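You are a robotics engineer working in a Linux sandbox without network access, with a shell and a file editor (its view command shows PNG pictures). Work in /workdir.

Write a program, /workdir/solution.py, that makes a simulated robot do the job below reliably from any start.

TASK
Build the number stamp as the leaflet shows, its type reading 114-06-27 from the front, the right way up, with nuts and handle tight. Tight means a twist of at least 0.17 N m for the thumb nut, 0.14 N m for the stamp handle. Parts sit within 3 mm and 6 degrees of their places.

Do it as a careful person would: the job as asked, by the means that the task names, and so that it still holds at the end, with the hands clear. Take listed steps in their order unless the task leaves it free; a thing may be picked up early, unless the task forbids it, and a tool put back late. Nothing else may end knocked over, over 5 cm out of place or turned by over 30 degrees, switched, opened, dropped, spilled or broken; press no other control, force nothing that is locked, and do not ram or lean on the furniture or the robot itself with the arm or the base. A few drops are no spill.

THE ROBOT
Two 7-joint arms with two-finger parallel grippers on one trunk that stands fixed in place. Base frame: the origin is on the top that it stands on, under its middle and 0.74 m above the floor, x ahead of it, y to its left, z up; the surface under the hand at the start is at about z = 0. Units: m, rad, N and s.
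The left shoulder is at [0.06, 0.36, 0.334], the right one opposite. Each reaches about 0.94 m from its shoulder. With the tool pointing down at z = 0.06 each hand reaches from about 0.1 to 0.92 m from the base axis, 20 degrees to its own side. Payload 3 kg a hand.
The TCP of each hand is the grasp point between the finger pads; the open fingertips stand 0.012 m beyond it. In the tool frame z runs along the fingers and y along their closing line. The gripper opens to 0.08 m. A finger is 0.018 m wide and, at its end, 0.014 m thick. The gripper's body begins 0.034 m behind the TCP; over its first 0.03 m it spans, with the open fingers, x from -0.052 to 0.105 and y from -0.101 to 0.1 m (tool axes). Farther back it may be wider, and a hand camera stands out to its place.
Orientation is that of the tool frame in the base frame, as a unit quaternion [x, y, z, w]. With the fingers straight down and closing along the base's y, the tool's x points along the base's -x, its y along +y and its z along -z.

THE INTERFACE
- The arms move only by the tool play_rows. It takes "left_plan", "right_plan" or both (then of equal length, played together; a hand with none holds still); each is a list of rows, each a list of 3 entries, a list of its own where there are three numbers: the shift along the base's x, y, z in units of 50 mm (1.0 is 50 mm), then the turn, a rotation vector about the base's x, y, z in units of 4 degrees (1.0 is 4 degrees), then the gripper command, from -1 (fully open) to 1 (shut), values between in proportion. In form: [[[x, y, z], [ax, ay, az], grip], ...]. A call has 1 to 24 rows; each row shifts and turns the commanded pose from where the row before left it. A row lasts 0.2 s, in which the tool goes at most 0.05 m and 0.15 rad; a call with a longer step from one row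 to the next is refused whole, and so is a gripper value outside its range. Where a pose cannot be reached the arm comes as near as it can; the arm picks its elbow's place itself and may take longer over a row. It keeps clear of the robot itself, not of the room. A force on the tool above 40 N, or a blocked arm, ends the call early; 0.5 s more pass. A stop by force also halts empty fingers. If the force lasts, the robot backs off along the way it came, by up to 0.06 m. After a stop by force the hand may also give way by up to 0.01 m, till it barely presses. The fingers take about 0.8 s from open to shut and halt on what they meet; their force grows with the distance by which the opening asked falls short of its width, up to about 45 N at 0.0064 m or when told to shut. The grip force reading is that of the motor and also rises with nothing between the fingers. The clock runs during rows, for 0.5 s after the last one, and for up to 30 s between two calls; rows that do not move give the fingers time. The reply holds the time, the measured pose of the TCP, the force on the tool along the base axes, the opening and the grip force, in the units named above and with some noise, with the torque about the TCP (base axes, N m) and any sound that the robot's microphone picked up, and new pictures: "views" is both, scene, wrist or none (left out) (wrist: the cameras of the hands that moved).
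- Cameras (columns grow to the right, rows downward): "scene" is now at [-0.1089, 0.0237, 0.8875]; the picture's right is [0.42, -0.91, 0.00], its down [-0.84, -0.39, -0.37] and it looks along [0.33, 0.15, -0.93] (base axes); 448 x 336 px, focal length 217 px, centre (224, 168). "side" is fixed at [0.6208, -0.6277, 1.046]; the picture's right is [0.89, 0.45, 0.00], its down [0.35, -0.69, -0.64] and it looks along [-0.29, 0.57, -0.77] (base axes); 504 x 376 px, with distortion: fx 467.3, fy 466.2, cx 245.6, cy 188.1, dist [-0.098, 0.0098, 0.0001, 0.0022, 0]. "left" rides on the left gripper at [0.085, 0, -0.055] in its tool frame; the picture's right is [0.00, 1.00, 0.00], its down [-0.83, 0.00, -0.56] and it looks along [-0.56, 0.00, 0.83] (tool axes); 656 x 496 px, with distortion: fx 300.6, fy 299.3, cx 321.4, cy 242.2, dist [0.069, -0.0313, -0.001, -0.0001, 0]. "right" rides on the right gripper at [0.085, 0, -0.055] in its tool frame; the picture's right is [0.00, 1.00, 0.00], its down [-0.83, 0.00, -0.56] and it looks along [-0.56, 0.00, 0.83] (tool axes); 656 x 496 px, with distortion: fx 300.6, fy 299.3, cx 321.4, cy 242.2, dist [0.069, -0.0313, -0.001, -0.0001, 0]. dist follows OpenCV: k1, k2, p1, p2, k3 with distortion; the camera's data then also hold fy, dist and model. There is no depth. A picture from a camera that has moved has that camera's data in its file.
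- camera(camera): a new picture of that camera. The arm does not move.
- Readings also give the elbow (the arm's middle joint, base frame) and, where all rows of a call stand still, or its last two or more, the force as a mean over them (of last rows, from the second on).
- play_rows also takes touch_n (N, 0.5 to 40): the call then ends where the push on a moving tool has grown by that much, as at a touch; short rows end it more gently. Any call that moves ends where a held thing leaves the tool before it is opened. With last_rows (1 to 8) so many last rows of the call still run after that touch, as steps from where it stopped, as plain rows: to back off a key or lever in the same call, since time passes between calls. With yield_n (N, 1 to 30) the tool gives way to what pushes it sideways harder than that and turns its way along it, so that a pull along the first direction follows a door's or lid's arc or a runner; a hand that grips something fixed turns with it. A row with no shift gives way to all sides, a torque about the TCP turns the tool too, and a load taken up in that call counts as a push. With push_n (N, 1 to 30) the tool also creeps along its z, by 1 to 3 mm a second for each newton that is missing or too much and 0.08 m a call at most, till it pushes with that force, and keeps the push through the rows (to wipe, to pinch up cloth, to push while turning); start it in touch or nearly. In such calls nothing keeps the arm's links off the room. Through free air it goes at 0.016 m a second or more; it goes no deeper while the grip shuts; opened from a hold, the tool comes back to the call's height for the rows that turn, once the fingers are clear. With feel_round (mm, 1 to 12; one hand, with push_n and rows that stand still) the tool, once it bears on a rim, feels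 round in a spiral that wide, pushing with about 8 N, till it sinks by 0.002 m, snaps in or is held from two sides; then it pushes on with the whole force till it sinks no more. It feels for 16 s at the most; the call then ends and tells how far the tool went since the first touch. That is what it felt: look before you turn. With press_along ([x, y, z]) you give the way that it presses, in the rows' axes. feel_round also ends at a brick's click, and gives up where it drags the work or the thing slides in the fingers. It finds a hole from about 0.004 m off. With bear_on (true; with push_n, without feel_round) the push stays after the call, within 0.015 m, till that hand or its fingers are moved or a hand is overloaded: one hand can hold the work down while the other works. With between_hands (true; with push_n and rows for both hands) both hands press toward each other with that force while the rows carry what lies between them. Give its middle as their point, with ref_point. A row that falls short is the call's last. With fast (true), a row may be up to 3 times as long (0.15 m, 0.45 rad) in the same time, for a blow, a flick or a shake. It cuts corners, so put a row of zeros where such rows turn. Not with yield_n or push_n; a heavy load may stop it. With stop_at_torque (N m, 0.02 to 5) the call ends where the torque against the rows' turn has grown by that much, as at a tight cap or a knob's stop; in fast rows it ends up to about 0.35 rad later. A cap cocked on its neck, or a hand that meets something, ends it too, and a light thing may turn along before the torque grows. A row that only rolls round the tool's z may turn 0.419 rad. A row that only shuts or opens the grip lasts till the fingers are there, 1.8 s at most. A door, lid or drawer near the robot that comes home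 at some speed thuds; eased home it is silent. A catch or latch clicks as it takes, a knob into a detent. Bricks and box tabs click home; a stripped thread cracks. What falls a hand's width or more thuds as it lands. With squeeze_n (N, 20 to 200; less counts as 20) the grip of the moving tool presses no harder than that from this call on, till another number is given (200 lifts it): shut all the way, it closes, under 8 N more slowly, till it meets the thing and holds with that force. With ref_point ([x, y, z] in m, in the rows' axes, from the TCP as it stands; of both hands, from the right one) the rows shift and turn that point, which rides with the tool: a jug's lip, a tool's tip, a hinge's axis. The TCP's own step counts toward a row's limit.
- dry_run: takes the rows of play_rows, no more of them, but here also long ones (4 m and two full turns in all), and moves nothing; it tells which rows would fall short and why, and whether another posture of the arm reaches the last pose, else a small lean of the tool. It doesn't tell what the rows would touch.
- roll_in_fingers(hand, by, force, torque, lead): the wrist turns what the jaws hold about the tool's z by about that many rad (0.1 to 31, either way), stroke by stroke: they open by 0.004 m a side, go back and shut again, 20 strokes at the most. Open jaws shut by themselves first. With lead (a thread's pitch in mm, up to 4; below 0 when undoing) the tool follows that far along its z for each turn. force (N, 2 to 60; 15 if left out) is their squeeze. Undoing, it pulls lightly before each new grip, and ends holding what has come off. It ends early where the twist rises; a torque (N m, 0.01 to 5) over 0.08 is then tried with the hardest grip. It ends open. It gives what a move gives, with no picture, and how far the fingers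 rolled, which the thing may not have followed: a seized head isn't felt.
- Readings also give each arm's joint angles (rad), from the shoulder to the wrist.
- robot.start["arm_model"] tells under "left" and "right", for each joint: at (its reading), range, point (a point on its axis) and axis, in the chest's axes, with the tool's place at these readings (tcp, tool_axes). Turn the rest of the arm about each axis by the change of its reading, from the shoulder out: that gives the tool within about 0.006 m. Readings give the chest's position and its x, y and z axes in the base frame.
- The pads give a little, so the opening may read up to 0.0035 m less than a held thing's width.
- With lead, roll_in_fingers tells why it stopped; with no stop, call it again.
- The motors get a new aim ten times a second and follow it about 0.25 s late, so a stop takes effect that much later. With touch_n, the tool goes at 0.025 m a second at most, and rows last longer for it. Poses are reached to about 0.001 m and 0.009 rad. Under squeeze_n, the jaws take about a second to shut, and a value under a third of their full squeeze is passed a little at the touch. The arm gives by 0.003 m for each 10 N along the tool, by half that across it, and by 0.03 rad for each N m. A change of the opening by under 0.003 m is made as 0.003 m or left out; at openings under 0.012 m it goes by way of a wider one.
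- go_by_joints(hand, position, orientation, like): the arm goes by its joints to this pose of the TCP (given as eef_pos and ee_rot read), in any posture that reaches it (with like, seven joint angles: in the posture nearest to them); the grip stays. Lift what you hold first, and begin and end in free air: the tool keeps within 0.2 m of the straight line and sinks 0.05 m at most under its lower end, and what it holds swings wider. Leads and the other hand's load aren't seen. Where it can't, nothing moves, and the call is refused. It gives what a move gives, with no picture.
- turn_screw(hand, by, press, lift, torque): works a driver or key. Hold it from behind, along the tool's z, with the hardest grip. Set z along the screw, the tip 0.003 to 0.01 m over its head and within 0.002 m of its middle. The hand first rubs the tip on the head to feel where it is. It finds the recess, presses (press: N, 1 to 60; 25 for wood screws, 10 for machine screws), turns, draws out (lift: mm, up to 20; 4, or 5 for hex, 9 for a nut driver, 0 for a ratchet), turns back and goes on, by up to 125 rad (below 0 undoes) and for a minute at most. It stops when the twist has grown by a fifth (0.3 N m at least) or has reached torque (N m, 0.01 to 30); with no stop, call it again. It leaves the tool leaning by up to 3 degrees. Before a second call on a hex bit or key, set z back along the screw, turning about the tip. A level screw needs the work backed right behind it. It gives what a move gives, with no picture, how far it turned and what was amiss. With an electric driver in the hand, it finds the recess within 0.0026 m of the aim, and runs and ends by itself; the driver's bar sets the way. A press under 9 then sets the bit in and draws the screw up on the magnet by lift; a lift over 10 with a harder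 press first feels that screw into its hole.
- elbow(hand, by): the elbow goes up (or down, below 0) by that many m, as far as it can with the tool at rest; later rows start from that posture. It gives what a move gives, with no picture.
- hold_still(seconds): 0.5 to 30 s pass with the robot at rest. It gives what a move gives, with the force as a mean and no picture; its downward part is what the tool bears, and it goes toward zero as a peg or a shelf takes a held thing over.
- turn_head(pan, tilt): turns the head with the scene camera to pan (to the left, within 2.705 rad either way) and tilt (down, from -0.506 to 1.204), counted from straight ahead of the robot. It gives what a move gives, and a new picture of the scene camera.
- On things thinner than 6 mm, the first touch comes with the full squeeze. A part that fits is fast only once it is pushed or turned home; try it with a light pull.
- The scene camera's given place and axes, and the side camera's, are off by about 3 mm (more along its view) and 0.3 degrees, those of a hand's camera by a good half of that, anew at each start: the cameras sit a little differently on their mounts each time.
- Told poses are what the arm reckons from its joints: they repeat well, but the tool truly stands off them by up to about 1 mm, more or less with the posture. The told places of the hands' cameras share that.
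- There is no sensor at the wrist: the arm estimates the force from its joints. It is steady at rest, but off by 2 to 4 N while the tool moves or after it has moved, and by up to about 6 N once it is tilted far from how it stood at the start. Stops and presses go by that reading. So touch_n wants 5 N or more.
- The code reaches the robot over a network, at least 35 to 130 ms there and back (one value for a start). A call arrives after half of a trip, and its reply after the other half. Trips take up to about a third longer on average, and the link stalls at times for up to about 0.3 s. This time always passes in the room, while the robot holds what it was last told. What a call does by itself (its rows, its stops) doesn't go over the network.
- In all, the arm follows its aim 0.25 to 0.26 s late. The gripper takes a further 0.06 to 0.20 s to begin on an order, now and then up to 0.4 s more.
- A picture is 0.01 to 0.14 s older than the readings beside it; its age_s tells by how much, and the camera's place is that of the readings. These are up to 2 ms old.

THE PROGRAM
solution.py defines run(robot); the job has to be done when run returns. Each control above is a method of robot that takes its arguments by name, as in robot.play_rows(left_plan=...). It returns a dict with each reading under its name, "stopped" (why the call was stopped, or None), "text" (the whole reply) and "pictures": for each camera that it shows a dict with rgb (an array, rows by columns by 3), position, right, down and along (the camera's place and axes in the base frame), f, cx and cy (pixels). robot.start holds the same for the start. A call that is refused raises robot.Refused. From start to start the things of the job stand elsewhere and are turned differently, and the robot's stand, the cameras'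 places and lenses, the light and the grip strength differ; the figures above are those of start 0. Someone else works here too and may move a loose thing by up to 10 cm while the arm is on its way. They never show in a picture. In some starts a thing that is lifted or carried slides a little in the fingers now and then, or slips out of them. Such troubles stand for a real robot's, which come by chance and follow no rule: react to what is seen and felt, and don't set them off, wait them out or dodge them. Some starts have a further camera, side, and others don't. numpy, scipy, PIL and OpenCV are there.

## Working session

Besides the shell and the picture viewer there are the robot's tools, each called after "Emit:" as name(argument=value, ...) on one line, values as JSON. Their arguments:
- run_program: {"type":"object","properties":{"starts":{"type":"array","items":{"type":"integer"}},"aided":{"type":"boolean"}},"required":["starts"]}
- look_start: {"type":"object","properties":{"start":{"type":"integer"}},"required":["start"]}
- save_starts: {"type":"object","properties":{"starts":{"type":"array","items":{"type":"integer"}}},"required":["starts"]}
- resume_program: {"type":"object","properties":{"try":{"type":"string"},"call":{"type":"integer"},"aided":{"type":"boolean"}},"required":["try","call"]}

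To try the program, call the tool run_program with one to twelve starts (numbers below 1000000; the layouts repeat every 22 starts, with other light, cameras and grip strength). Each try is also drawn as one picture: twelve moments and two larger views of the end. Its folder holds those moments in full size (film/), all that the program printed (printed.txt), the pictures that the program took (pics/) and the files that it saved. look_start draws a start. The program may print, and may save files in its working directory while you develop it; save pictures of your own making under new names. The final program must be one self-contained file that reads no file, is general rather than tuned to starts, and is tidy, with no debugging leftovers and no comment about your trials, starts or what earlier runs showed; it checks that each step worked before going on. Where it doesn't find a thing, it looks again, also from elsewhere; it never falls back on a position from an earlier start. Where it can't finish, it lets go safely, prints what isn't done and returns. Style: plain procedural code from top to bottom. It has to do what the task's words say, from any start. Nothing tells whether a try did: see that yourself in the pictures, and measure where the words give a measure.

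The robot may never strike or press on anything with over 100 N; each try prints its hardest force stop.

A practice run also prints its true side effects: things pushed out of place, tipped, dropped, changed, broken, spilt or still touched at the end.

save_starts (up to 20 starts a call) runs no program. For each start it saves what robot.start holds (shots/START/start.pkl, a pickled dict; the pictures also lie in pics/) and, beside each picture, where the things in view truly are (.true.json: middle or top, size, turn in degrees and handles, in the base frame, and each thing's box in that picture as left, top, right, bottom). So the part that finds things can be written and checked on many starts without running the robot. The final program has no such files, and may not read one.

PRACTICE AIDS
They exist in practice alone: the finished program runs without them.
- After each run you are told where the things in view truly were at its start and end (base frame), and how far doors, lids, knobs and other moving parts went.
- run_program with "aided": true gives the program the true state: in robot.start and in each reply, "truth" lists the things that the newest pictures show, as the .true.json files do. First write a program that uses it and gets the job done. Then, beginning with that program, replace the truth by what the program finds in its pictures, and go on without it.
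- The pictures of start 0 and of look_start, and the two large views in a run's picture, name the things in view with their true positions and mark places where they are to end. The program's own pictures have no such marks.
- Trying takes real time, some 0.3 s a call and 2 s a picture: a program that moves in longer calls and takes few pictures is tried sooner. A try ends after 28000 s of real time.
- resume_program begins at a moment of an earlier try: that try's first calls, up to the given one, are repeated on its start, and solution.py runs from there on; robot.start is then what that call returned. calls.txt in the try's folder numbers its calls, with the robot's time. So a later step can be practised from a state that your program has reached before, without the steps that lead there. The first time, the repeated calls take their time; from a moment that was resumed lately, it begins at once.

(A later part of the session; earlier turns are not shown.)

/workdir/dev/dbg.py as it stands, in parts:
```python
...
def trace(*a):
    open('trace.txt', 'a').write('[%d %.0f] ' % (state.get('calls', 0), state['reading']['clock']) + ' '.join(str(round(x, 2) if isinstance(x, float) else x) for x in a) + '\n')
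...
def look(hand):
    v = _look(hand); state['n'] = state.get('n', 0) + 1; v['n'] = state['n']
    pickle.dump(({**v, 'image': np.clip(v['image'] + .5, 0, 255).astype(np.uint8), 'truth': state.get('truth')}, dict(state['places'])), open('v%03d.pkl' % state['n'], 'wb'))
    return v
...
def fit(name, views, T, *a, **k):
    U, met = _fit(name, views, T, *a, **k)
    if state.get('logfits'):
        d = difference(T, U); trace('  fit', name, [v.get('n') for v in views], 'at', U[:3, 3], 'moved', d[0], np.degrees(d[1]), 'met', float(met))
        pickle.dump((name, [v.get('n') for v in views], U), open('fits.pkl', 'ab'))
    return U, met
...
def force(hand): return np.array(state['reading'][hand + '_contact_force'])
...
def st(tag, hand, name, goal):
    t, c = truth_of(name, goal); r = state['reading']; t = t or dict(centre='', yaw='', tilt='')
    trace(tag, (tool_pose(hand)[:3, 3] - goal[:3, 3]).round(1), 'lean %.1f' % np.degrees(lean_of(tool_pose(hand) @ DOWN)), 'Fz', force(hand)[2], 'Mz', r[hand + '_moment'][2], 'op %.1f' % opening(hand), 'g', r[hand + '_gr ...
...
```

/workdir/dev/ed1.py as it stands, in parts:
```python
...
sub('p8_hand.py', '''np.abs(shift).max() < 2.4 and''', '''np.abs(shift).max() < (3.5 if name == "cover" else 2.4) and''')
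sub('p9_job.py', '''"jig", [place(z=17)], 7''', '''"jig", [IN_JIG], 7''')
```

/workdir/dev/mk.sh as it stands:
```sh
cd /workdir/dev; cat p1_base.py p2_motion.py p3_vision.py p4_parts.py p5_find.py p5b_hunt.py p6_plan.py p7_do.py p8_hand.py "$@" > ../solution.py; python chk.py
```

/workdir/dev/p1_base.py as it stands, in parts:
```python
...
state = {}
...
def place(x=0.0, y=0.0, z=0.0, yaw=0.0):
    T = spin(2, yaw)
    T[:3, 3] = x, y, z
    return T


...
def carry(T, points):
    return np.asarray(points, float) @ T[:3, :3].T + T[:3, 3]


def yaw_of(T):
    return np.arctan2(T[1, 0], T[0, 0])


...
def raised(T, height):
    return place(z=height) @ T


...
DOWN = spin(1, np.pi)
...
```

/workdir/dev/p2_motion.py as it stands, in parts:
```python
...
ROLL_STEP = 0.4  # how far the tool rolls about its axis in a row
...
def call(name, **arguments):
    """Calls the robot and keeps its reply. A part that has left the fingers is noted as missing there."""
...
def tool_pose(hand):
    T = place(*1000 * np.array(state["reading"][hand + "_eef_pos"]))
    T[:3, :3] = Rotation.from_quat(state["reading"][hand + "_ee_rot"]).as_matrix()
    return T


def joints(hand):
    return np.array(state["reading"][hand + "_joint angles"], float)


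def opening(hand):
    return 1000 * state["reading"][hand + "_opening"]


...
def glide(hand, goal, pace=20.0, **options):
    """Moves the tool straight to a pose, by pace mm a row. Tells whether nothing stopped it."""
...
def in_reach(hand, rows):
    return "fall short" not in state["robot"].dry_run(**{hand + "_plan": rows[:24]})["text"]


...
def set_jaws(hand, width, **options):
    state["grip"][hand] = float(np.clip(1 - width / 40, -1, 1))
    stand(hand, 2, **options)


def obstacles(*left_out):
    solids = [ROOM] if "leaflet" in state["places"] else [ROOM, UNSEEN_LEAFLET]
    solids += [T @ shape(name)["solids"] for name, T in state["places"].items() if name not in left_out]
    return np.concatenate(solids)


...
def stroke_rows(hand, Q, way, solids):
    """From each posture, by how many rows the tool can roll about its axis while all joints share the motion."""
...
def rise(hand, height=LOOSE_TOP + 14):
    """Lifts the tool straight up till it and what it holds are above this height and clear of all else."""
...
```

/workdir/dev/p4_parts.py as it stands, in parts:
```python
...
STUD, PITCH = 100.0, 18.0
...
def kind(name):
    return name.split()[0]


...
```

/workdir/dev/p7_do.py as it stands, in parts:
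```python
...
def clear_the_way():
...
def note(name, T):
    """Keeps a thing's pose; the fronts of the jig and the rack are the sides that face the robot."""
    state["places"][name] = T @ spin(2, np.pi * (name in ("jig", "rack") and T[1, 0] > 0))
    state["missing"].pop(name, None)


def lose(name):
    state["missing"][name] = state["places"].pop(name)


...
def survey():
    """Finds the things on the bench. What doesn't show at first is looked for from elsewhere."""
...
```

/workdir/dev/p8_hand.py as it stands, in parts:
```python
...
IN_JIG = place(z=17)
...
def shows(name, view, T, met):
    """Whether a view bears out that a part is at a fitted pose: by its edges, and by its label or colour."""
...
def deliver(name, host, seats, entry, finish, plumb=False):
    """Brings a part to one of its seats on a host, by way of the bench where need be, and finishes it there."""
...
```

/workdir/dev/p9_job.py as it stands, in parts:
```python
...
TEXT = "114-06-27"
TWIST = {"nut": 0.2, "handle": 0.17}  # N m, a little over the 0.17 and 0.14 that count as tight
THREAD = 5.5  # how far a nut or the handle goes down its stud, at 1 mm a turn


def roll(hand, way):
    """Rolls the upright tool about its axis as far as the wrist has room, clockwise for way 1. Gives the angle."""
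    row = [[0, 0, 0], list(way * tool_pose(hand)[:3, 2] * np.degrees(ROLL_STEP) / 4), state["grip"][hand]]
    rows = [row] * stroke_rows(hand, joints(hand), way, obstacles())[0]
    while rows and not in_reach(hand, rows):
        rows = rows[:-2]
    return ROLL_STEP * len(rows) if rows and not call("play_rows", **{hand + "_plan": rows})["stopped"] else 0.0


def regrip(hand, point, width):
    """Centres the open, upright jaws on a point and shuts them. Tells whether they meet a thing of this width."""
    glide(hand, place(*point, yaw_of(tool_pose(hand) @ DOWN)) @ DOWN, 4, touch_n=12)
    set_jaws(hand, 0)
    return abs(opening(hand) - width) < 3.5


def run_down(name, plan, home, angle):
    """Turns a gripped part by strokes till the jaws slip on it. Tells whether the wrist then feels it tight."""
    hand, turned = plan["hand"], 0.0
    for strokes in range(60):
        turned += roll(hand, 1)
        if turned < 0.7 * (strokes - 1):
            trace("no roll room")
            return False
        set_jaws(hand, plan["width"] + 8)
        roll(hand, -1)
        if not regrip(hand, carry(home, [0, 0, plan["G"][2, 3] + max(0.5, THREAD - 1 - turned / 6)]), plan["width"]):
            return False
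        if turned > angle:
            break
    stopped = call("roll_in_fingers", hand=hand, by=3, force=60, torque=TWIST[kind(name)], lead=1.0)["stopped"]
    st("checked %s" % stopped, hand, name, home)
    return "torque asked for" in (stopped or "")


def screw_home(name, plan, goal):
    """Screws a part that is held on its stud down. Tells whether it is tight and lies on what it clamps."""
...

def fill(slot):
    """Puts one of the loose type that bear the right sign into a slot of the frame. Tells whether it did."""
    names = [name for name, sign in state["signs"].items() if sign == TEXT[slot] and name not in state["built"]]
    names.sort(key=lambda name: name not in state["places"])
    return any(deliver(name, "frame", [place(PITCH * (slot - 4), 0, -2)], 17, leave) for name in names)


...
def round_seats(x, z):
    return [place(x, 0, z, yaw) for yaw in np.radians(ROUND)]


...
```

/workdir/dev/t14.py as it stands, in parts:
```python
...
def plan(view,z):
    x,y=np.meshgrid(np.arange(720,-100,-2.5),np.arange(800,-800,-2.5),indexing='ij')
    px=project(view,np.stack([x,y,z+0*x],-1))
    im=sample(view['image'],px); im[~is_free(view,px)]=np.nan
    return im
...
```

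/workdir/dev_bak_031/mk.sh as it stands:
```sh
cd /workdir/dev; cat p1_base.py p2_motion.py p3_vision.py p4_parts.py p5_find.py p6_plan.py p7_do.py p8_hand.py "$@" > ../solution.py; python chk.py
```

Emit:
run_program(starts=[147,151,142], aided=true)

```text
start 147: the program ran to its end; ended at 603 s after 456 calls; force stops 0; side effects: none; picture: runs/050_start147/film.png
truly, at the start (base frame, m): stamp frame middle [0.484, -0.459, 0.023], turned 70.0 degrees; number type middle [0.353, 0.191, 0.023], turned -107.0 degrees; number type middle [0.394, 0.131, 0.023], turned -107.0 degrees; number type middle [0.273, 0.119, 0.023], turned -107.0 degrees; dash type middle [0.42, 0.219, 0.023], turned -107.0 degrees; number type middle [0.313, 0.251, 0.023], turned -107.0 degrees; number type middle [0.327, 0.103, 0.023], turned -107.0 degrees; dash type middle [0.287, 0.163, 0.023], turned -107.0 degrees; number type middle [0.407, 0.175, 0.023], turned -107.0 degrees; number type middle [0.366, 0.235, 0.023], turned -107.0 degrees; stamp cover middle [0.226, -0.204, 0.012], turned 177.0 degrees; thumb nut middle [0.442, -0.14, 0.008], turned 116.0 degrees; thumb nut middle [0.359, -0.321, 0.008], turned -99.0 degrees; stamp handle middle [0.343, -0.462, 0.018], turned -154.0 degrees; stamp leaflet middle [0.591, 0.019, 0.133], turned -88.0 degrees; cover rest middle [0.29, -0.34, 0.006], turned -90.0 degrees
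truly, at the end (base frame, m): stamp frame middle [0.238, -0.05, 0.04], turned -90.0 degrees; number type middle [0.353, 0.191, 0.023], turned -107.0 degrees; number type middle [0.394, 0.131, 0.023], turned -107.0 degrees; number type middle [0.273, 0.119, 0.023], turned -107.0 degrees; dash type middle [0.42, 0.219, 0.023], turned -107.0 degrees; number type middle [0.313, 0.251, 0.023], turned -107.0 degrees; number type middle [0.327, 0.103, 0.023], turned -107.0 degrees; dash type middle [0.287, 0.163, 0.023], turned -107.0 degrees; number type middle [0.407, 0.175, 0.023], turned -107.0 degrees; number type middle [0.366, 0.235, 0.023], turned -107.0 degrees; stamp cover middle [0.245, -0.051, 0.059], turned -90.0 degrees; thumb nut middle [0.244, 0.05, 0.065], turned -52.0 degrees; thumb nut middle [0.245, -0.15, 0.065], turned 29.0 degrees; stamp handle middle [0.245, -0.051, 0.078], turned -99.0 degrees
The stamp is built and reads 114-06-27.

start 151: the program ran to its end; ended at 679 s after 483 calls; force stops 0; side effects: none; picture: runs/050_start151/film.png
truly, at the start (base frame, m): stamp frame middle [0.132, -0.176, 0.023], turned 95.0 degrees; number type middle [0.267, 0.316, 0.023], turned -103.0 degrees; number type middle [0.311, 0.259, 0.023], turned -103.0 degrees; number type middle [0.191, 0.239, 0.023], turned -103.0 degrees; dash type middle [0.332, 0.348, 0.023], turned -103.0 degrees; number type middle [0.223, 0.374, 0.023], turned -103.0 degrees; number type middle [0.246, 0.227, 0.023], turned -103.0 degrees; dash type middle [0.202, 0.284, 0.023], turned -103.0 degrees; number type middle [0.321, 0.304, 0.023], turned -103.0 degrees; number type middle [0.277, 0.361, 0.023], turned -103.0 degrees; stamp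 cover middle [0.233, -0.267, 0.02], turned 83.0 degrees; thumb nut middle [0.43, -0.15, 0.008], turned 138.0 degrees; thumb nut middle [0.327, -0.177, 0.008], turned 130.0 degrees; stamp handle middle [0.446, -0.232, 0.018], turned -31.0 degrees; stamp leaflet middle [0.586, -0.111, 0.133], turned -92.0 degrees; type rack middle [0.262, 0.294, 0.008], turned -103.0 degrees
truly, at the end (base frame, m): stamp frame middle [0.238, -0.001, 0.04], turned -90.0 degrees; number type middle [0.267, 0.316, 0.023], turned -103.0 degrees; number type middle [0.311, 0.259, 0.023], turned -103.0 degrees; number type middle [0.191, 0.239, 0.023], turned -103.0 degrees; dash type middle [0.332, 0.348, 0.023], turned -103.0 degrees; number type middle [0.223, 0.374, 0.023], turned -103.0 degrees; number type middle [0.246, 0.227, 0.023], turned -103.0 degrees; dash type middle [0.202, 0.284, 0.023], turned -103.0 degrees; number type middle [0.321, 0.304, 0.023], turned -103.0 degrees; number type middle [0.277, 0.361, 0.023], turned -103.0 degrees; stamp cover middle [0.244, -0.001, 0.059], turned 90.0 degrees; thumb nut middle [0.244, 0.099, 0.065], turned -32.0 degrees; thumb nut middle [0.246, -0.101, 0.065], turned -95.0 degrees; stamp handle middle [0.244, -0.001, 0.078], turned -21.0 degrees
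The stamp is built and reads 114-06-27.

start 142: the program ran to its end; ended at 617 s after 445 calls; force stops 0; side effects: none; picture: runs/050_start142/film.png
truly, at the start (base frame, m): stamp frame middle [0.328, -0.046, 0.023], turned -72.0 degrees; number type middle [0.313, 0.285, 0.023], turned -80.0 degrees; number type middle [0.376, 0.249, 0.023], turned -80.0 degrees; number type middle [0.274, 0.185, 0.023], turned -80.0 degrees; dash type middle [0.361, 0.34, 0.023], turned -80.0 degrees; number type middle [0.251, 0.321, 0.023], turned -80.0 degrees; number type middle [0.329, 0.195, 0.023], turned -80.0 degrees; dash type middle [0.266, 0.23, 0.023], turned -80.0 degrees; number type middle [0.369, 0.295, 0.023], turned -80.0 degrees; number type middle [0.306, 0.331, 0.023], turned -80.0 degrees; stamp cover middle [0.137, -0.153, 0.008], turned 97.0 degrees; thumb nut middle [0.428, -0.142, 0.008], turned 8.0 degrees; thumb nut middle [0.391, -0.263, 0.008], turned -125.0 degrees; stamp handle middle [0.469, -0.24, 0.018], turned -78.0 degrees; stamp leaflet middle [0.58, 0.035, 0.133], turned -86.0 degrees; spare type middle [0.384, 0.204, 0.023], turned -80.0 degrees
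truly, at the end (base frame, m): stamp frame middle [0.238, 0.0, 0.04], turned -90.0 degrees; number type middle [0.313, 0.285, 0.023], turned -80.0 degrees; number type middle [0.376, 0.249, 0.023], turned -80.0 degrees; number type middle [0.274, 0.185, 0.023], turned -80.0 degrees; dash type middle [0.361, 0.34, 0.023], turned -80.0 degrees; number type middle [0.251, 0.321, 0.023], turned -80.0 degrees; number type middle [0.329, 0.195, 0.023], turned -80.0 degrees; dash type middle [0.266, 0.23, 0.023], turned -80.0 degrees; number type middle [0.369, 0.295, 0.023], turned -80.0 degrees; number type middle [0.306, 0.331, 0.023], turned -80.0 degrees; stamp cover middle [0.245, 0.0, 0.059], turned 90.0 degrees; thumb nut middle [0.245, 0.1, 0.065], turned -162.0 degrees; thumb nut middle [0.245, -0.1, 0.065], turned 3.0 degrees; stamp handle middle [0.245, 0.0, 0.078], turned -65.0 degrees
The stamp is built and reads 114-06-27.
```

```bash
cd /workdir/runs; for r in 050_start147 050_start151 050_start142; do echo == $r; grep -e stroke -e rolled -e checked -e screwed $r/trace.txt | grep -v STOP | sed 's/^\[[0-9 ]*\] //' | awk '/rolled/{r=$2"/"$4" Mz0 "$7; next} {print r, "|", $0; r=""}' | sed 's/np.float64//g; s/ \+/ /g' | cut -c1-210; done
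```

```text
== 050_start147
4.8/4.8 Mz0 0.23 | stroke 0 4.8 nut 1 Mz 0.17 F [-2. 1.6 -0.4] op 22.4 z 75.8 [(' frame', [238.0, -51.0, 40.0], -90.0, 0), ('mb nut', [246.0, 49.0, 69.0], 173.0, 0), ('mb nut', [359.0, -321.0, 8.0], -99.0, 0)]
4.8/4.8 Mz0 0.13 | stroke 1 9.6 nut 1 Mz 0.05 F [-1.3 0.1 2.7] op 21.8 z 74.3 [(' frame', [238.0, -51.0, 40.0], -90.0, 0), ('mb nut', [246.0, 49.0, 69.0], -104.0, 0), ('mb nut', [359.0, -321.0, 8.0], -99.0, 0)]
4.8/4.8 Mz0 0.14 | stroke 2 14.4 nut 1 Mz 0.1 F [-0.7 2.2 1.8] op 21.8 z 73.4 [(' frame', [238.0, -51.0, 40.0], -90.0, 0), ('mb nut', [245.0, 49.0, 68.0], -17.0, 0), ('mb nut', [359.0, -321.0, 8.0], -99.0, 0)]
4.8/4.8 Mz0 -0.04 | stroke 3 19.2 nut 1 Mz 0.13 F [-2. 0.7 1. ] op 21.8 z 72.8 [(' frame', [238.0, -50.0, 40.0], -90.0, 0), ('mb nut', [246.0, 50.0, 67.0], 74.0, 0), ('mb nut', [359.0, -321.0, 8.0], -99.0, 0)]
4.8/4.8 Mz0 0.16 | stroke 4 24.0 nut 1 Mz -0.09 F [-1.3 0. 2. ] op 21.8 z 72.2 [(' frame', [238.0, -51.0, 40.0], -90.0, 0), ('mb nut', [245.0, 49.0, 67.0], 164.0, 0), ('mb nut', [359.0, -321.0, 8.0], -99.0, 0)]
4.8/4.8 Mz0 0.11 | stroke 5 28.8 nut 1 Mz -0.11 F [-1.5 0.3 1.9] op 21.8 z 71.1 [(' frame', [238.0, -50.0, 40.0], -90.0, 0), ('mb nut', [245.0, 49.0, 66.0], -106.0, 0), ('mb nut', [359.0, -321.0, 8.0], -99.0, 0
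4.8/4.8 Mz0 0.17 | stroke 6 33.6 nut 1 Mz 0.05 F [-2.6 1.4 2.5] op 21.8 z 71.3 [(' frame', [238.0, -50.0, 40.0], -90.0, 0), ('mb nut', [246.0, 49.0, 65.0], -16.0, 0), ('mb nut', [359.0, -321.0, 8.0], -99.0, 0)]
4.8/4.8 Mz0 0.15 | stroke 7 38.4 nut 1 Mz -0.04 F [-2.3 0.7 1.1] op 22.4 z 71.2 [(' frame', [238.0, -50.0, 40.0], -90.0, 0), ('mb nut', [246.0, 50.0, 65.0], -52.0, 0), ('mb nut', [359.0, -321.0, 8.0], -99.0, 0)
4.8/4.8 Mz0 0.23 | stroke 8 43.2 nut 1 Mz 0.0 F [-1.2 1.3 1.7] op 22.4 z 71.1 [(' frame', [238.0, -50.0, 40.0], -90.0, 0), ('mb nut', [245.0, 50.0, 65.0], -53.0, 0), ('mb nut', [359.0, -321.0, 8.0], -99.0, 0)]
4.8/4.8 Mz0 -0.1 | stroke 9 48.0 nut 1 Mz 0.02 F [-1.4 1.2 1.3] op 22.4 z 71.1 [(' frame', [238.0, -51.0, 40.0], -90.0, 0), ('mb nut', [245.0, 49.0, 65.0], -53.0, 0), ('mb nut', [359.0, -321.0, 8.0], -99.0, 0)]
[244.4/70.9] Mz0 0.2 | screwed nut 1 True 0.53 0.93 True
4.8/4.8 Mz0 -0.15 | stroke 0 4.8 nut 2 Mz -0.12 F [ 3.1 -1.2 -2.1] op 22.2 z 73.6 [(' frame', [237.0, -50.0, 40.0], -90.0, 1), ('mb nut', [244.0, 50.0, 65.0], -53.0, 1), ('mb nut', [244.0, -150.0, 69.0], -108.0
4.8/4.8 Mz0 -0.12 | stroke 1 9.6 nut 2 Mz -0.03 F [1.5 0.9 1.3] op 21.8 z 73.7 [(' frame', [237.0, -50.0, 40.0], -90.0, 0), ('mb nut', [245.0, 50.0, 65.0], -53.0, 0), ('mb nut', [244.0, -150.0, 68.0], -24.0, 0)
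4.8/4.8 Mz0 -0.23 | stroke 2 14.4 nut 2 Mz -0.15 F [-0.2 -0.1 -1.1] op 21.8 z 72.7 [(' frame', [237.0, -51.0, 40.0], -90.0, 0), ('mb nut', [244.0, 49.0, 65.0], -53.0, 0), ('mb nut', [244.0, -151.0, 68.0], 64.0,
4.8/4.8 Mz0 -0.18 | stroke 3 19.2 nut 2 Mz -0.1 F [ 1.6 -0.9 1. ] op 21.8 z 73.0 [(' frame', [237.0, -50.0, 40.0], -90.0, 0), ('mb nut', [244.0, 50.0, 65.0], -53.0, 0), ('mb nut', [244.0, -150.0, 67.0], 154.0, 
4.8/4.8 Mz0 -0.07 | stroke 4 24.0 nut 2 Mz -0.23 F [ 0.3 0.1 -1.3] op 21.8 z 71.7 [(' frame', [238.0, -51.0, 40.0], -90.0, 0), ('mb nut', [245.0, 49.0, 65.0], -53.0, 0), ('mb nut', [244.0, -151.0, 66.0], -116.0
4.8/4.8 Mz0 -0.13 | stroke 5 28.8 nut 2 Mz -0.08 F [ 0.4 -1. -1.5] op 21.8 z 70.4 [(' frame', [237.0, -50.0, 40.0], -90.0, 0), ('mb nut', [244.0, 50.0, 65.0], -53.0, 0), ('mb nut', [244.0, -150.0, 66.0], -26.0,
4.8/4.8 Mz0 -0.24 | stroke 6 33.6 nut 2 Mz -0.18 F [ 0. 1.6 -1.4] op 21.8 z 71.5 [(' frame', [237.0, -51.0, 40.0], -90.0, 0), ('mb nut', [244.0, 49.0, 65.0], -53.0, 0), ('mb nut', [244.0, -151.0, 65.0], 64.0, 0
4.8/4.8 Mz0 -0.16 | stroke 7 38.4 nut 2 Mz -0.37 F [-1. 1.6 0.5] op 22.0 z 72.6 [(' frame', [238.0, -51.0, 40.0], -90.0, 0), ('mb nut', [246.0, 49.0, 65.0], -53.0, 0), ('mb nut', [244.0, -151.0, 65.0], 29.0, 0)
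4.8/4.8 Mz0 -0.15 | stroke 8 43.2 nut 2 Mz -0.36 F [-1. 0.6 2.3] op 22.2 z 71.8 [(' frame', [238.0, -50.0, 40.0], -90.0, 0), ('mb nut', [246.0, 49.0, 65.0], -53.0, 0), ('mb nut', [244.0, -151.0, 65.0], 28.0, 0)
4.8/4.8 Mz0 -0.22 | stroke 9 48.0 nut 2 Mz -0.31 F [ 0.6 0.1 -0.2] op 22.4 z 71.7 [(' frame', [238.0, -51.0, 40.0], -90.0, 0), ('mb nut', [246.0, 49.0, 65.0], -53.0, 0), ('mb nut', [244.0, -151.0, 65.0], 28.0, 
[/-150.9 Mz0 [ | screwed nut 2 True 0.74 0.85 True
4.8/4.8 Mz0 -0.05 | stroke 0 4.8 handle Mz 0.02 F [-1.2 -0.7 -2.5] op 28.0 z 91.4 [(' frame', [239.0, -49.0, 41.0], -90.0, 1), ('handle', [246.0, -50.0, 82.0], -15.0, 1)]
4.4/4.4 Mz0 0.02 | stroke 1 9.2 handle Mz 0.13 F [-2.8 2.2 1.7] op 28.4 z 90.4 [(' frame', [239.0, -50.0, 40.0], -90.0, 1), ('handle', [246.0, -50.0, 81.0], 93.0, 1)]
4.4/4.4 Mz0 -0.1 | stroke 2 13.6 handle Mz 0.08 F [-2. -2.6 1. ] op 28.4 z 89.5 [(' frame', [239.0, -49.0, 40.0], -90.0, 1), ('handle', [246.0, -50.0, 80.0], -158.0, 1)]
4.4/4.4 Mz0 0.19 | stroke 3 18.0 handle Mz 0.01 F [-1.7 -0.6 2. ] op 28.4 z 89.1 [(' frame', [238.0, -50.0, 40.0], -90.0, 0), ('handle', [245.0, -50.0, 79.0], -50.0, 0)]
4.4/4.4 Mz0 0.25 | stroke 4 22.4 handle Mz 0.07 F [-2.3 -1.1 3.7] op 28.4 z 87.5 [(' frame', [239.0, -49.0, 40.0], -90.0, 0), ('handle', [245.0, -50.0, 79.0], 58.0, 0)]
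4.8/4.8 Mz0 0.0 | stroke 5 27.2 handle Mz 0.34 F [-1. -3.8 2.6] op 28.4 z 87.5 [(' frame', [238.0, -50.0, 40.0], -90.0, 0), ('handle', [245.0, -50.0, 78.0], -105.0, 0)]
4.4/4.4 Mz0 0.03 | stroke 6 31.6 handle Mz 0.39 F [-0.7 -3.5 1.4] op 28.4 z 87.9 [(' frame', [238.0, -50.0, 40.0], -90.0, 0), ('handle', [245.0, -50.0, 78.0], -105.0, 0)]
4.8/4.8 Mz0 -0.03 | stroke 7 36.4 handle Mz 0.25 F [-1. -4.2 1.9] op 28.4 z 87.7 [(' frame', [238.0, -50.0, 40.0], -90.0, 0), ('handle', [245.0, -50.0, 78.0], -105.0, 0)]
4.8/4.8 Mz0 0.04 | stroke 8 41.2 handle Mz 0.23 F [-3.1 -3. 1. ] op 28.4 z 88.1 [(' frame', [238.0, -50.0, 40.0], -90.0, 0), ('handle', [245.0, -50.0, 78.0], -105.0, 0)]
4.8/4.8 Mz0 0.12 | stroke 9 46.0 handle Mz 0.26 F [-0.8 -5.5 2.8] op 28.4 z 88.4 [(' frame', [238.0, -50.0, 40.0], -90.0, 0), ('handle', [245.0, -50.0, 78.0], -105.0, 0)]
[244.8/87.5] Mz0 1. | screwed handle True 1.45 0.82 True
== 050_start151
4.8/4.8 Mz0 -0.03 | stroke 0 4.8 nut 1 Mz 0.02 F [1.3 0.3 0.9] op 21.8 z 76.9 [(' frame', [238.0, 0.0, 40.0], -90.0, 0), ('mb nut', [246.0, 100.0, 69.0], -164.0, 0), ('mb nut', [327.0, -177.0, 8.0], 130.0, 0)]
4.8/4.8 Mz0 0.0 | stroke 1 9.6 nut 1 Mz 0.01 F [0.7 2. 1.8] op 21.8 z 74.8 [(' frame', [238.0, 0.0, 40.0], -90.0, 0), ('mb nut', [246.0, 100.0, 68.0], -76.0, 0), ('mb nut', [327.0, -177.0, 8.0], 130.0, 0)]
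4.8/4.8 Mz0 0.07 | stroke 2 14.4 nut 1 Mz 0.06 F [ 1.9 -1. 1.3] op 21.8 z 73.2 [(' frame', [237.0, 0.0, 40.0], -90.0, 0), ('mb nut', [244.0, 100.0, 68.0], 14.0, 1), ('mb nut', [327.0, -177.0, 8.0], 130.0, 0)]
4.8/4.8 Mz0 -0.01 | stroke 3 19.2 nut 1 Mz -0.04 F [2.8 1.7 0.7] op 21.8 z 73.1 [(' frame', [237.0, 0.0, 41.0], -90.0, 0), ('mb nut', [244.0, 99.0, 68.0], 104.0, 0), ('mb nut', [327.0, -177.0, 8.0], 130.0, 0)]
4.8/4.8 Mz0 0.08 | stroke 4 24.0 nut 1 Mz 0.03 F [-0.5 0.7 -0.4] op 21.8 z 72.1 [(' frame', [237.0, -1.0, 40.0], -90.0, 0), ('mb nut', [244.0, 99.0, 67.0], -165.0, 0), ('mb nut', [327.0, -177.0, 8.0], 130.0, 0)
4.8/4.8 Mz0 0.07 | stroke 5 28.8 nut 1 Mz 0.07 F [2.4 0. 0.8] op 21.8 z 71.7 [(' frame', [237.0, -1.0, 41.0], -90.0, 1), ('mb nut', [244.0, 99.0, 66.0], -75.0, 1), ('mb nut', [327.0, -177.0, 8.0], 130.0, 0)]
4.8/4.8 Mz0 -0.03 | stroke 6 33.6 nut 1 Mz -0.06 F [ 3.5 -1.4 1.6] op 21.8 z 71.2 [(' frame', [237.0, 0.0, 40.0], -90.0, 1), ('mb nut', [244.0, 100.0, 65.0], 15.0, 1), ('mb nut', [327.0, -177.0, 8.0], 130.0, 0)
4.8/4.8 Mz0 -0.05 | stroke 7 38.4 nut 1 Mz 0.04 F [2. 1.4 2. ] op 22.6 z 71.3 [(' frame', [238.0, 0.0, 40.0], -90.0, 0), ('mb nut', [246.0, 99.0, 65.0], -31.0, 0), ('mb nut', [327.0, -177.0, 8.0], 130.0, 0)]
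4.8/4.8 Mz0 -0.01 | stroke 8 43.2 nut 1 Mz 0.05 F [2.6 1.3 1.2] op 22.2 z 72.5 [(' frame', [238.0, 0.0, 40.0], -90.0, 0), ('mb nut', [246.0, 100.0, 65.0], -32.0, 0), ('mb nut', [327.0, -177.0, 8.0], 130.0, 0)]
4.8/4.8 Mz0 0.06 | stroke 9 48.0 nut 1 Mz 0.11 F [2. 2.2 1.2] op 22.6 z 71.1 [(' frame', [238.0, 0.0, 40.0], -90.0, 0), ('mb nut', [246.0, 99.0, 65.0], -32.0, 0), ('mb nut', [327.0, -177.0, 8.0], 130.0, 0)]
[245.6/72.7] Mz0 0.1 | screwed nut 1 True 0.24 0.88 True
4.8/4.8 Mz0 -0.17 | stroke 0 4.8 nut 2 Mz -0.01 F [2.5 0.7 0.3] op 22.2 z 75.8 [(' frame', [237.0, 0.0, 40.0], -90.0, 1), ('mb nut', [244.0, 100.0, 65.0], -32.0, 1), ('mb nut', [244.0, -100.0, 69.0], 132.0, 1)]
4.8/4.8 Mz0 0.0 | stroke 1 9.6 nut 2 Mz 0.16 F [ 0.3 -1.3 2.3] op 21.8 z 73.5 [(' frame', [237.0, 0.0, 40.0], -90.0, 0), ('mb nut', [244.0, 100.0, 65.0], -32.0, 0), ('mb nut', [244.0, -100.0, 68.0], -144.0, 0)]
4.8/4.8 Mz0 -0.01 | stroke 2 14.4 nut 2 Mz 0.02 F [2.5 0.2 1.8] op 21.8 z 73.1 [(' frame', [237.0, -1.0, 40.0], -90.0, 0), ('mb nut', [244.0, 100.0, 65.0], -32.0, 0), ('mb nut', [244.0, -100.0, 68.0], -56.0, 0)
4.8/4.8 Mz0 0.13 | stroke 3 19.2 nut 2 Mz -0.02 F [0.8 1.3 1.4] op 21.8 z 72.0 [(' frame', [237.0, 0.0, 40.0], -90.0, 1), ('mb nut', [244.0, 100.0, 65.0], -32.0, 1), ('mb nut', [244.0, -100.0, 67.0], 33.0, 1)]
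4.8/4.8 Mz0 0.06 | stroke 4 24.0 nut 2 Mz 0.05 F [1.7 0.4 1.4] op 21.8 z 71.2 [(' frame', [237.0, 0.0, 40.0], -90.0, 0), ('mb nut', [244.0, 100.0, 65.0], -32.0, 0), ('mb nut', [244.0, -100.0, 67.0], 124.0, 0)]
4.8/4.8 Mz0 -0.03 | stroke 5 28.8 nut 2 Mz 0.0 F [-0.2 -0.6 1.5] op 21.8 z 70.9 [(' frame', [238.0, 0.0, 40.0], -90.0, 1), ('mb nut', [244.0, 100.0, 65.0], -32.0, 1), ('mb nut', [245.0, -100.0, 66.0], -147.0, 1
4.8/4.8 Mz0 0.16 | stroke 6 33.6 nut 2 Mz 0.0 F [1.6 0.6 0.9] op 21.8 z 70.5 [(' frame', [237.0, 0.0, 40.0], -90.0, 1), ('mb nut', [244.0, 100.0, 65.0], -32.0, 1), ('mb nut', [244.0, -100.0, 65.0], -56.0, 1)]
4.8/4.8 Mz0 0.03 | stroke 7 38.4 nut 2 Mz 0.05 F [ 3.2 -0.8 -0.1] op 22.2 z 70.7 [(' frame', [238.0, 0.0, 40.0], -90.0, 0), ('mb nut', [246.0, 99.0, 65.0], -33.0, 0), ('mb nut', [244.0, -101.0, 65.0], -95.0, 0)
4.8/4.8 Mz0 0.03 | stroke 8 43.2 nut 2 Mz -0.02 F [1.3 0.4 1.7] op 22.2 z 71.7 [(' frame', [238.0, 0.0, 40.0], -90.0, 0), ('mb nut', [245.0, 99.0, 65.0], -33.0, 0), ('mb nut', [244.0, -100.0, 65.0], -96.0, 0)]
4.8/4.8 Mz0 0.24 | stroke 9 48.0 nut 2 Mz 0.2 F [2.4 0.8 1.7] op 22.2 z 71.3 [(' frame', [238.0, 0.0, 40.0], -90.0, 0), ('mb nut', [245.0, 99.0, 65.0], -33.0, 0), ('mb nut', [244.0, -101.0, 65.0], -96.0, 0)]
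[/-101.1 Mz0 [1.2 | screwed nut 2 True 0.97 0.87 True
4.8/4.8 Mz0 -0.24 | stroke 0 4.8 handle Mz 0.12 F [0.5 1.7 0.2] op 28.5 z 90.2 [(' frame', [239.0, 0.0, 40.0], -90.0, 1), ('handle', [246.0, -1.0, 82.0], 68.0, 1)]
4.8/4.8 Mz0 0.12 | stroke 1 9.6 handle Mz 0.0 F [0.8 0.7 0.2] op 28.5 z 90.2 [(' frame', [239.0, 0.0, 41.0], -90.0, 1), ('handle', [245.0, 0.0, 81.0], 153.0, 1)]
4.8/4.8 Mz0 -0.09 | stroke 2 14.4 handle Mz 0.14 F [ 2.5 -0.1 2.1] op 28.5 z 89.9 [(' frame', [238.0, 0.0, 40.0], -90.0, 0), ('handle', [244.0, -1.0, 80.0], -122.0, 0)]
4.8/4.8 Mz0 0.06 | stroke 3 19.2 handle Mz -0.03 F [-0.1 0.1 1.5] op 28.5 z 88.3 [(' frame', [239.0, 0.0, 40.0], -90.0, 0), ('handle', [245.0, -1.0, 79.0], -37.0, 0)]
4.8/4.8 Mz0 -0.02 | stroke 4 24.0 handle Mz 0.0 F [ 0.8 -1.6 -1.7] op 28.5 z 88.3 [(' frame', [238.0, 1.0, 40.0], -90.0, 0), ('handle', [245.0, 0.0, 79.0], 48.0, 0)]
4.8/4.8 Mz0 -0.05 | stroke 5 28.8 handle Mz 0.28 F [ 0.4 -0.2 0. ] op 28.1 z 87.7 [(' frame', [238.0, 0.0, 40.0], -90.0, 0), ('handle', [244.0, 0.0, 78.0], -22.0, 0)]
4.8/4.8 Mz0 0.05 | stroke 6 33.6 handle Mz 0.09 F [ 2.9 -0.4 -0.7] op 28.1 z 87.5 [(' frame', [238.0, 0.0, 40.0], -90.0, 0), ('handle', [244.0, 0.0, 78.0], -22.0, 0)]
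4.8/4.8 Mz0 0.05 | stroke 7 38.4 handle Mz 0.22 F [ 1. 1.1 -0.2] op 28.1 z 87.7 [(' frame', [238.0, 0.0, 40.0], -90.0, 0), ('handle', [244.0, 0.0, 78.0], -22.0, 0)]
4.8/4.8 Mz0 0.05 | stroke 8 43.2 handle Mz 0.13 F [ 2.7 -0.1 -0.2] op 28.1 z 87.6 [(' frame', [238.0, 0.0, 40.0], -90.0, 0), ('handle', [244.0, 0.0, 78.0], -22.0, 0)]
4.8/4.8 Mz0 0.13 | stroke 9 48.0 handle Mz 0.05 F [ 0.4 -0.7 2.2] op 28.1 z 87.8 [(' frame', [238.0, 0.0, 40.0], -90.0, 0), ('handle', [244.0, -1.0, 78.0], -22.0, 0)]
[244.5/88.1] Mz0 1. | screwed handle True 0.91 0.85 True
== 050_start142
4.8/4.8 Mz0 -0.05 | stroke 0 4.8 nut 1 Mz 0.05 F [-1.3 0.6 1.3] op 22.2 z 76.4 [(' frame', [238.0, 0.0, 40.0], -90.0, 0), ('mb nut', [245.0, 100.0, 69.0], 67.0, 0), ('mb nut', [391.0, -263.0, 8.0], -125.0, 0)]
4.8/4.8 Mz0 0.11 | stroke 1 9.6 nut 1 Mz 0.03 F [-0.4 2.4 -0.2] op 22.2 z 75.1 [(' frame', [238.0, 0.0, 41.0], -90.0, 0), ('mb nut', [245.0, 100.0, 69.0], 154.0, 0), ('mb nut', [391.0, -263.0, 8.0], -125.0, 0)]
4.8/4.8 Mz0 0.02 | stroke 2 14.4 nut 1 Mz 0.03 F [-0.9 0.4 1. ] op 22.2 z 73.6 [(' frame', [238.0, 0.0, 41.0], -90.0, 0), ('mb nut', [245.0, 100.0, 69.0], -121.0, 0), ('mb nut', [391.0, -263.0, 8.0], -125.0, 0)
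4.8/4.8 Mz0 -0.08 | stroke 3 19.2 nut 1 Mz 0.0 F [-0.3 -0.2 0.2] op 22.2 z 73.3 [(' frame', [237.0, 0.0, 40.0], -90.0, 0), ('mb nut', [244.0, 100.0, 68.0], -36.0, 0), ('mb nut', [391.0, -263.0, 8.0], -125.0, 0)
4.8/4.8 Mz0 0.0 | stroke 4 24.0 nut 1 Mz 0.13 F [1.9 0.4 0.8] op 21.8 z 71.5 [(' frame', [237.0, 1.0, 40.0], -90.0, 0), ('mb nut', [244.0, 101.0, 66.0], 46.0, 0), ('mb nut', [391.0, -263.0, 8.0], -125.0, 0)]
4.8/4.8 Mz0 -0.02 | stroke 5 28.8 nut 1 Mz -0.07 F [0.5 0.8 1.3] op 21.8 z 71.5 [(' frame', [237.0, 0.0, 41.0], -90.0, 0), ('mb nut', [244.0, 100.0, 66.0], 134.0, 0), ('mb nut', [391.0, -263.0, 8.0], -125.0, 0)
4.8/4.8 Mz0 0.04 | stroke 6 33.6 nut 1 Mz -0.09 F [ 1.7 -0.2 1.4] op 21.8 z 70.8 [(' frame', [237.0, 0.0, 40.0], -90.0, 1), ('mb nut', [244.0, 100.0, 65.0], -136.0, 1), ('mb nut', [391.0, -263.0, 8.0], -125.0, 
4.8/4.8 Mz0 -0.07 | stroke 7 38.4 nut 1 Mz 0.27 F [-0.7 2.3 0.8] op 22.2 z 70.9 [(' frame', [238.0, 0.0, 40.0], -90.0, 0), ('mb nut', [246.0, 100.0, 65.0], -161.0, 0), ('mb nut', [391.0, -263.0, 8.0], -125.0, 0
4.8/4.8 Mz0 -0.04 | stroke 8 43.2 nut 1 Mz 0.07 F [0.1 0.1 2.1] op 22.2 z 70.8 [(' frame', [238.0, 0.0, 40.0], -90.0, 0), ('mb nut', [246.0, 100.0, 65.0], -161.0, 0), ('mb nut', [391.0, -263.0, 8.0], -125.0, 0)
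4.8/4.8 Mz0 0.11 | stroke 9 48.0 nut 1 Mz -0.04 F [0. 1.2 0.3] op 21.8 z 72.0 [(' frame', [238.0, 0.0, 40.0], -90.0, 0), ('mb nut', [246.0, 100.0, 65.0], -162.0, 0), ('mb nut', [391.0, -263.0, 8.0], -125.0, 0)]
[245./70.8] Mz0 1. | screwed nut 1 True 0.57 0.89 True
4.8/4.8 Mz0 -0.12 | stroke 0 4.8 nut 2 Mz -0.07 F [0.1 2. 2.4] op 22.6 z 76.0 [(' frame', [238.0, 0.0, 40.0], -90.0, 0), ('mb nut', [245.0, 100.0, 65.0], -162.0, 0), ('mb nut', [244.0, -100.0, 69.0], -127.0, 0)
4.8/4.8 Mz0 -0.04 | stroke 1 9.6 nut 2 Mz -0.06 F [-1.5 1.3 -0.9] op 22.2 z 74.4 [(' frame', [238.0, 0.0, 40.0], -90.0, 0), ('mb nut', [245.0, 100.0, 65.0], -162.0, 0), ('mb nut', [244.0, -100.0, 69.0], -43.0, 
4.8/4.8 Mz0 -0.03 | stroke 2 14.4 nut 2 Mz -0.05 F [-2.4 3. -0.2] op 22.2 z 74.0 [(' frame', [238.0, 0.0, 40.0], -90.0, 0), ('mb nut', [245.0, 100.0, 65.0], -162.0, 0), ('mb nut', [244.0, -100.0, 68.0], 42.0, 0
4.8/4.8 Mz0 -0.08 | stroke 3 19.2 nut 2 Mz -0.06 F [ 0. 0.8 -0.4] op 21.8 z 73.1 [(' frame', [238.0, 0.0, 40.0], -90.0, 0), ('mb nut', [245.0, 100.0, 65.0], -162.0, 0), ('mb nut', [244.0, -100.0, 67.0], 126.0, 
4.8/4.8 Mz0 -0.05 | stroke 4 24.0 nut 2 Mz -0.11 F [-1.2 -0.2 -1.7] op 21.8 z 72.0 [(' frame', [237.0, 0.0, 40.0], -90.0, 0), ('mb nut', [244.0, 100.0, 65.0], -162.0, 0), ('mb nut', [244.0, -100.0, 66.0], -147.
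4.8/4.8 Mz0 -0.08 | stroke 5 28.8 nut 2 Mz -0.05 F [-1.4 0.7 -1. ] op 21.8 z 71.0 [(' frame', [238.0, -1.0, 40.0], -90.0, 0), ('mb nut', [245.0, 99.0, 65.0], -162.0, 0), ('mb nut', [245.0, -101.0, 66.0], -57.0,
4.8/4.8 Mz0 -0.12 | stroke 6 33.6 nut 2 Mz -0.05 F [-2.5 0.9 -1.9] op 21.8 z 70.9 [(' frame', [238.0, 0.0, 40.0], -90.0, 0), ('mb nut', [245.0, 100.0, 65.0], -162.0, 0), ('mb nut', [244.0, -100.0, 65.0], 33.0, 
4.8/4.8 Mz0 0.06 | stroke 7 38.4 nut 2 Mz -0.03 F [-1.7 2. -0.8] op 21.8 z 72.2 [(' frame', [238.0, 0.0, 40.0], -90.0, 0), ('mb nut', [246.0, 100.0, 65.0], -162.0, 0), ('mb nut', [245.0, -100.0, 65.0], 5.0, 0)]
4.8/4.8 Mz0 -0.1 | stroke 8 43.2 nut 2 Mz 0.06 F [-1.1 2.8 2.3] op 21.8 z 72.3 [(' frame', [238.0, 0.0, 40.0], -90.0, 0), ('mb nut', [246.0, 100.0, 65.0], -162.0, 0), ('mb nut', [244.0, -100.0, 65.0], 5.0, 0)]
4.8/4.8 Mz0 0.04 | stroke 9 48.0 nut 2 Mz -0.25 F [-2.5 2.6 -1.5] op 21.8 z 71.8 [(' frame', [238.0, 0.0, 40.0], -90.0, 0), ('mb nut', [246.0, 100.0, 65.0], -162.0, 0), ('mb nut', [244.0, -100.0, 65.0], 4.0, 0)
[244.4/71.1] Mz0 1.4 | screwed nut 2 True -0.49 0.93 True
4.8/4.8 Mz0 -0.15 | stroke 0 4.8 handle Mz -0.04 F [-1.9 2.3 -3.4] op 28.5 z 92.7 [(' frame', [239.0, 0.0, 41.0], -90.0, 1), ('handle', [246.0, 0.0, 82.0], 20.0, 1)]
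4.8/4.8 Mz0 -0.08 | stroke 1 9.6 handle Mz -0.02 F [-0.5 2.8 -1.5] op 28.5 z 90.6 [(' frame', [238.0, -1.0, 40.0], -90.0, 0), ('handle', [245.0, 0.0, 81.0], 105.0, 0)]
4.8/4.8 Mz0 -0.05 | stroke 2 14.4 handle Mz -0.01 F [-0.3 2.2 -2.4] op 28.5 z 89.0 [(' frame', [239.0, -1.0, 40.0], -90.0, 0), ('handle', [245.0, 0.0, 80.0], -170.0, 0)]
4.8/4.8 Mz0 -0.03 | stroke 3 19.2 handle Mz -0.02 F [-1.7 0.2 -1. ] op 28.5 z 89.0 [(' frame', [239.0, -1.0, 40.0], -90.0, 1), ('handle', [246.0, 0.0, 79.0], -85.0, 1)]
4.8/4.8 Mz0 -0.04 | stroke 4 24.0 handle Mz 0.0 F [-0.1 2.5 -1.5] op 28.5 z 87.8 [(' frame', [238.0, 0.0, 40.0], -90.0, 0), ('handle', [245.0, 0.0, 79.0], 0.0, 0)]
4.8/4.8 Mz0 0.08 | stroke 5 28.8 handle Mz 0.32 F [-1.3 0.5 0.3] op 28.5 z 87.1 [(' frame', [238.0, 0.0, 40.0], -90.0, 0), ('handle', [244.0, 0.0, 78.0], -69.0, 0)]
1.4/4.8 Mz0 -0.14 | stroke 6 30.1 handle Mz -0.08 F [-0.5 1.2 1.7] op 28.5 z 87.5 [(' frame', [238.0, 0.0, 40.0], -90.0, 0), ('handle', [244.0, 0.0, 78.0], -55.0, 0)]
4.8/4.8 Mz0 -0.02 | stroke 7 34.9 handle Mz 0.22 F [ 0.1 -0.5 1. ] op 28.5 z 87.0 [(' frame', [238.0, 0.0, 40.0], -90.0, 0), ('handle', [244.0, 0.0, 78.0], -69.0, 0)]
4.8/4.8 Mz0 0.06 | stroke 8 39.7 handle Mz 0.27 F [-0.6 -0.3 0.2] op 28.5 z 87.5 [(' frame', [238.0, 0.0, 40.0], -90.0, 0), ('handle', [244.0, 0.0, 78.0], -69.0, 0)]
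4.8/4.8 Mz0 0.02 | stroke 9 44.5 handle Mz 0.25 F [-0.8 0.7 1.6] op 28.5 z 87.2 [(' frame', [238.0, 0.0, 40.0], -90.0, 0), ('handle', [244.0, 0.0, 78.0], -69.0, 0)]
4.8/4.8 Mz0 0.02 | stroke 10 49.3 handle Mz 0.13 F [-0.6 0.7 1.9] op 28.5 z 87.7 [(' frame', [238.0, 0.0, 40.0], -90.0, 0), ('handle', [244.0, 1.0, 78.0], -69.0, 0)]
[245.4/87. Mz0 [-0.7 | screwed handle True 0.08 0.86 True
```

```bash
cd /workdir/dev; cat > ed2.py <<'E'
s=open('p9_job.py').read()
a=s.index('TWIST = {'); b=s.index('def fill(slot)')
new='''TWIST = {"nut": 0.2, "handle": 0.17}  # N m, a little over the 0.17 and 0.14 that count as tight
THREAD = 5.5  # how far a nut or the handle goes down its stud at the most, at 1 mm a turn
TRAVEL = {"nut": 54, "handle": 31}  # how far the jaws turn each, which is farther than its thread goes
FREE_RUN = 20  # from this angle on, the handle may come home within a long stroke
LONG_STROKE, SHORT_STROKE = 12, 3  # rows


def roll(hand, way, count=LONG_STROKE):
    """Rolls the upright tool about its axis, clockwise for way 1, by these rows if the wrist has room. Gives the angle."""
    row = [[0, 0, 0], list(way * tool_pose(hand)[:3, 2] * np.degrees(ROLL_STEP) / 4), state["grip"][hand]]
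    rows = [row] * min(count, stroke_rows(hand, joints(hand), way, obstacles())[0])
    while rows and not in_reach(hand, rows):
        rows = rows[:-2]
    return ROLL_STEP * len(rows) if rows and not call("play_rows", **{hand + "_plan": rows})["stopped"] else 0.0


def rows_back(hand):
    """How many rows to roll back, so that the jaws close across the frame during the short stroke that follows."""
    spare = (yaw_of(state["places"]["frame"]) - yaw_of(tool_pose(hand)) - 0.3) % np.pi - 0.1
    return SHORT_STROKE + int(spare / ROLL_STEP)


def regrip(plan, home, height):
    """Centres the open, upright jaws on a part that is this far above its home and shuts them. Tells whether they meet it."""
    hand = plan["hand"]
    glide(hand, place(*carry(home, [0, 0, plan["G"][2, 3] + height]), yaw_of(tool_pose(hand) @ DOWN)) @ DOWN, 4, touch_n=12)
    set_jaws(hand, 0)
    return abs(opening(hand) - plan["width"]) < 3.5


def run_down(name, plan, home, turned, angle):
    """Turns a part on till the jaws have gone an angle in all. Gives whether the wrist feels it tight, and how far they went.

    Jaws that slip on the round handle would tip the stamp, unless they close across the frame and their strokes are short.
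    """
    hand = plan["hand"]
    for count in range(60):
        short = name == "handle" and (turned > FREE_RUN or "on stud" in plan)
        set_jaws(hand, plan["width"] + 8)
        roll(hand, -1, rows_back(hand) if short else LONG_STROKE)
        if not regrip(plan, home, max(0.5, THREAD - 1 - turned / 6)):
            return False, turned
        if turned > angle:
            break
        stroke = roll(hand, 1, SHORT_STROKE if short else LONG_STROKE)
        short and trace("short stroke", stroke, np.degrees((yaw_of(tool_pose(hand)) - yaw_of(state["places"]["frame"]) + np.pi / 2) % np.pi - np.pi / 2), force(hand), state["reading"][hand + "_moment"][2])
        turned += stroke
        if count > 1 and stroke < 0.7:
            trace("no roll room")
            return False, turned
    stopped = call("roll_in_fingers", hand=hand, by=3, force=60, torque=TWIST[kind(name)], lead=1.0)["stopped"]
    st("checked %s" % stopped, hand, name, home)
    return "torque asked for" in (stopped or ""), turned


def screw_home(name, plan, goal):
    """Screws a part that is held on its stud down. Tells whether it is tight and lies on what it clamps."""
    hand, home, turned, angle = plan["hand"], raised(goal, -THREAD), 0.0, TRAVEL[kind(name)]
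    del state["held"][hand]
    note(name, home)
    st("contact", hand, name, home)
    if "on stud" not in plan:
        roll(hand, -1)
        turned = roll(hand, 1)
    for _ in range(4):
        tight, turned = run_down(name, plan, home, turned, angle)
        set_jaws(hand, plan["put"]["jaws"])
        rise(hand)
        view = look(hand)
        T, met = fit(name, [view], raised(home, 3), (0, 0, 5, 0, 0, 0), (0.5, 0.5, 2, 0, 0, 0))
        gap = T[2, 3] - home[2, 3]
        trace("screwed", name, tight, float(gap), float(met), shows(name, view, T, met))
        if tight and gap < 3:
            return True
        if not regrip(plan, home, 2):
            break
        angle = max(angle, turned + 6 + 7 * max(gap, 0))
    set_jaws(hand, plan["put"]["jaws"])
    lose(name)
    return False


'''
open('p9_job.py','w').write(s[:a]+new+s[b:])
E
python ed2.py
cat > x15.py <<'E'

_run_down = run_down
def run_down(name, plan, home, turned, angle):
    tight, turned = _run_down(name, plan, home, turned, angle)
    v = state["robot"].camera(camera=plan["hand"]); ts = v.get("truth") or []
    trace('truth', name, turned, tight, [(t['name'][-6:], np.round(np.array(t['centre']) * 1000, 1).tolist(), t['yaw'], t['tilt']) for t in ts if 'frame' in t['name'] or kind(name) in t['name']])
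    state['tries'] = state.get('tries', 0) + (name == 'handle')
    return tight and (name != 'handle' or state['tries'] > 4), turned

def build():
    clear_the_way(); survey()
    deliver("frame", "jig", [IN_JIG], 7, leave)
    deliver("cover", "frame", [place(z=34), place(z=34, yaw=np.pi)], 13, leave)
    for name, x in (("nut 1", -STUD), ("nut 2", STUD)):
        deliver(name, "frame", round_seats(x, 45), 3, screw_home, plumb=True)
    return "practice %s" % deliver("handle", "frame", round_seats(0, 47.5), 3, screw_home, plumb=True)
E
sh mk.sh p9_job.py dbg.py x15.py
```

```text
(no output)
```

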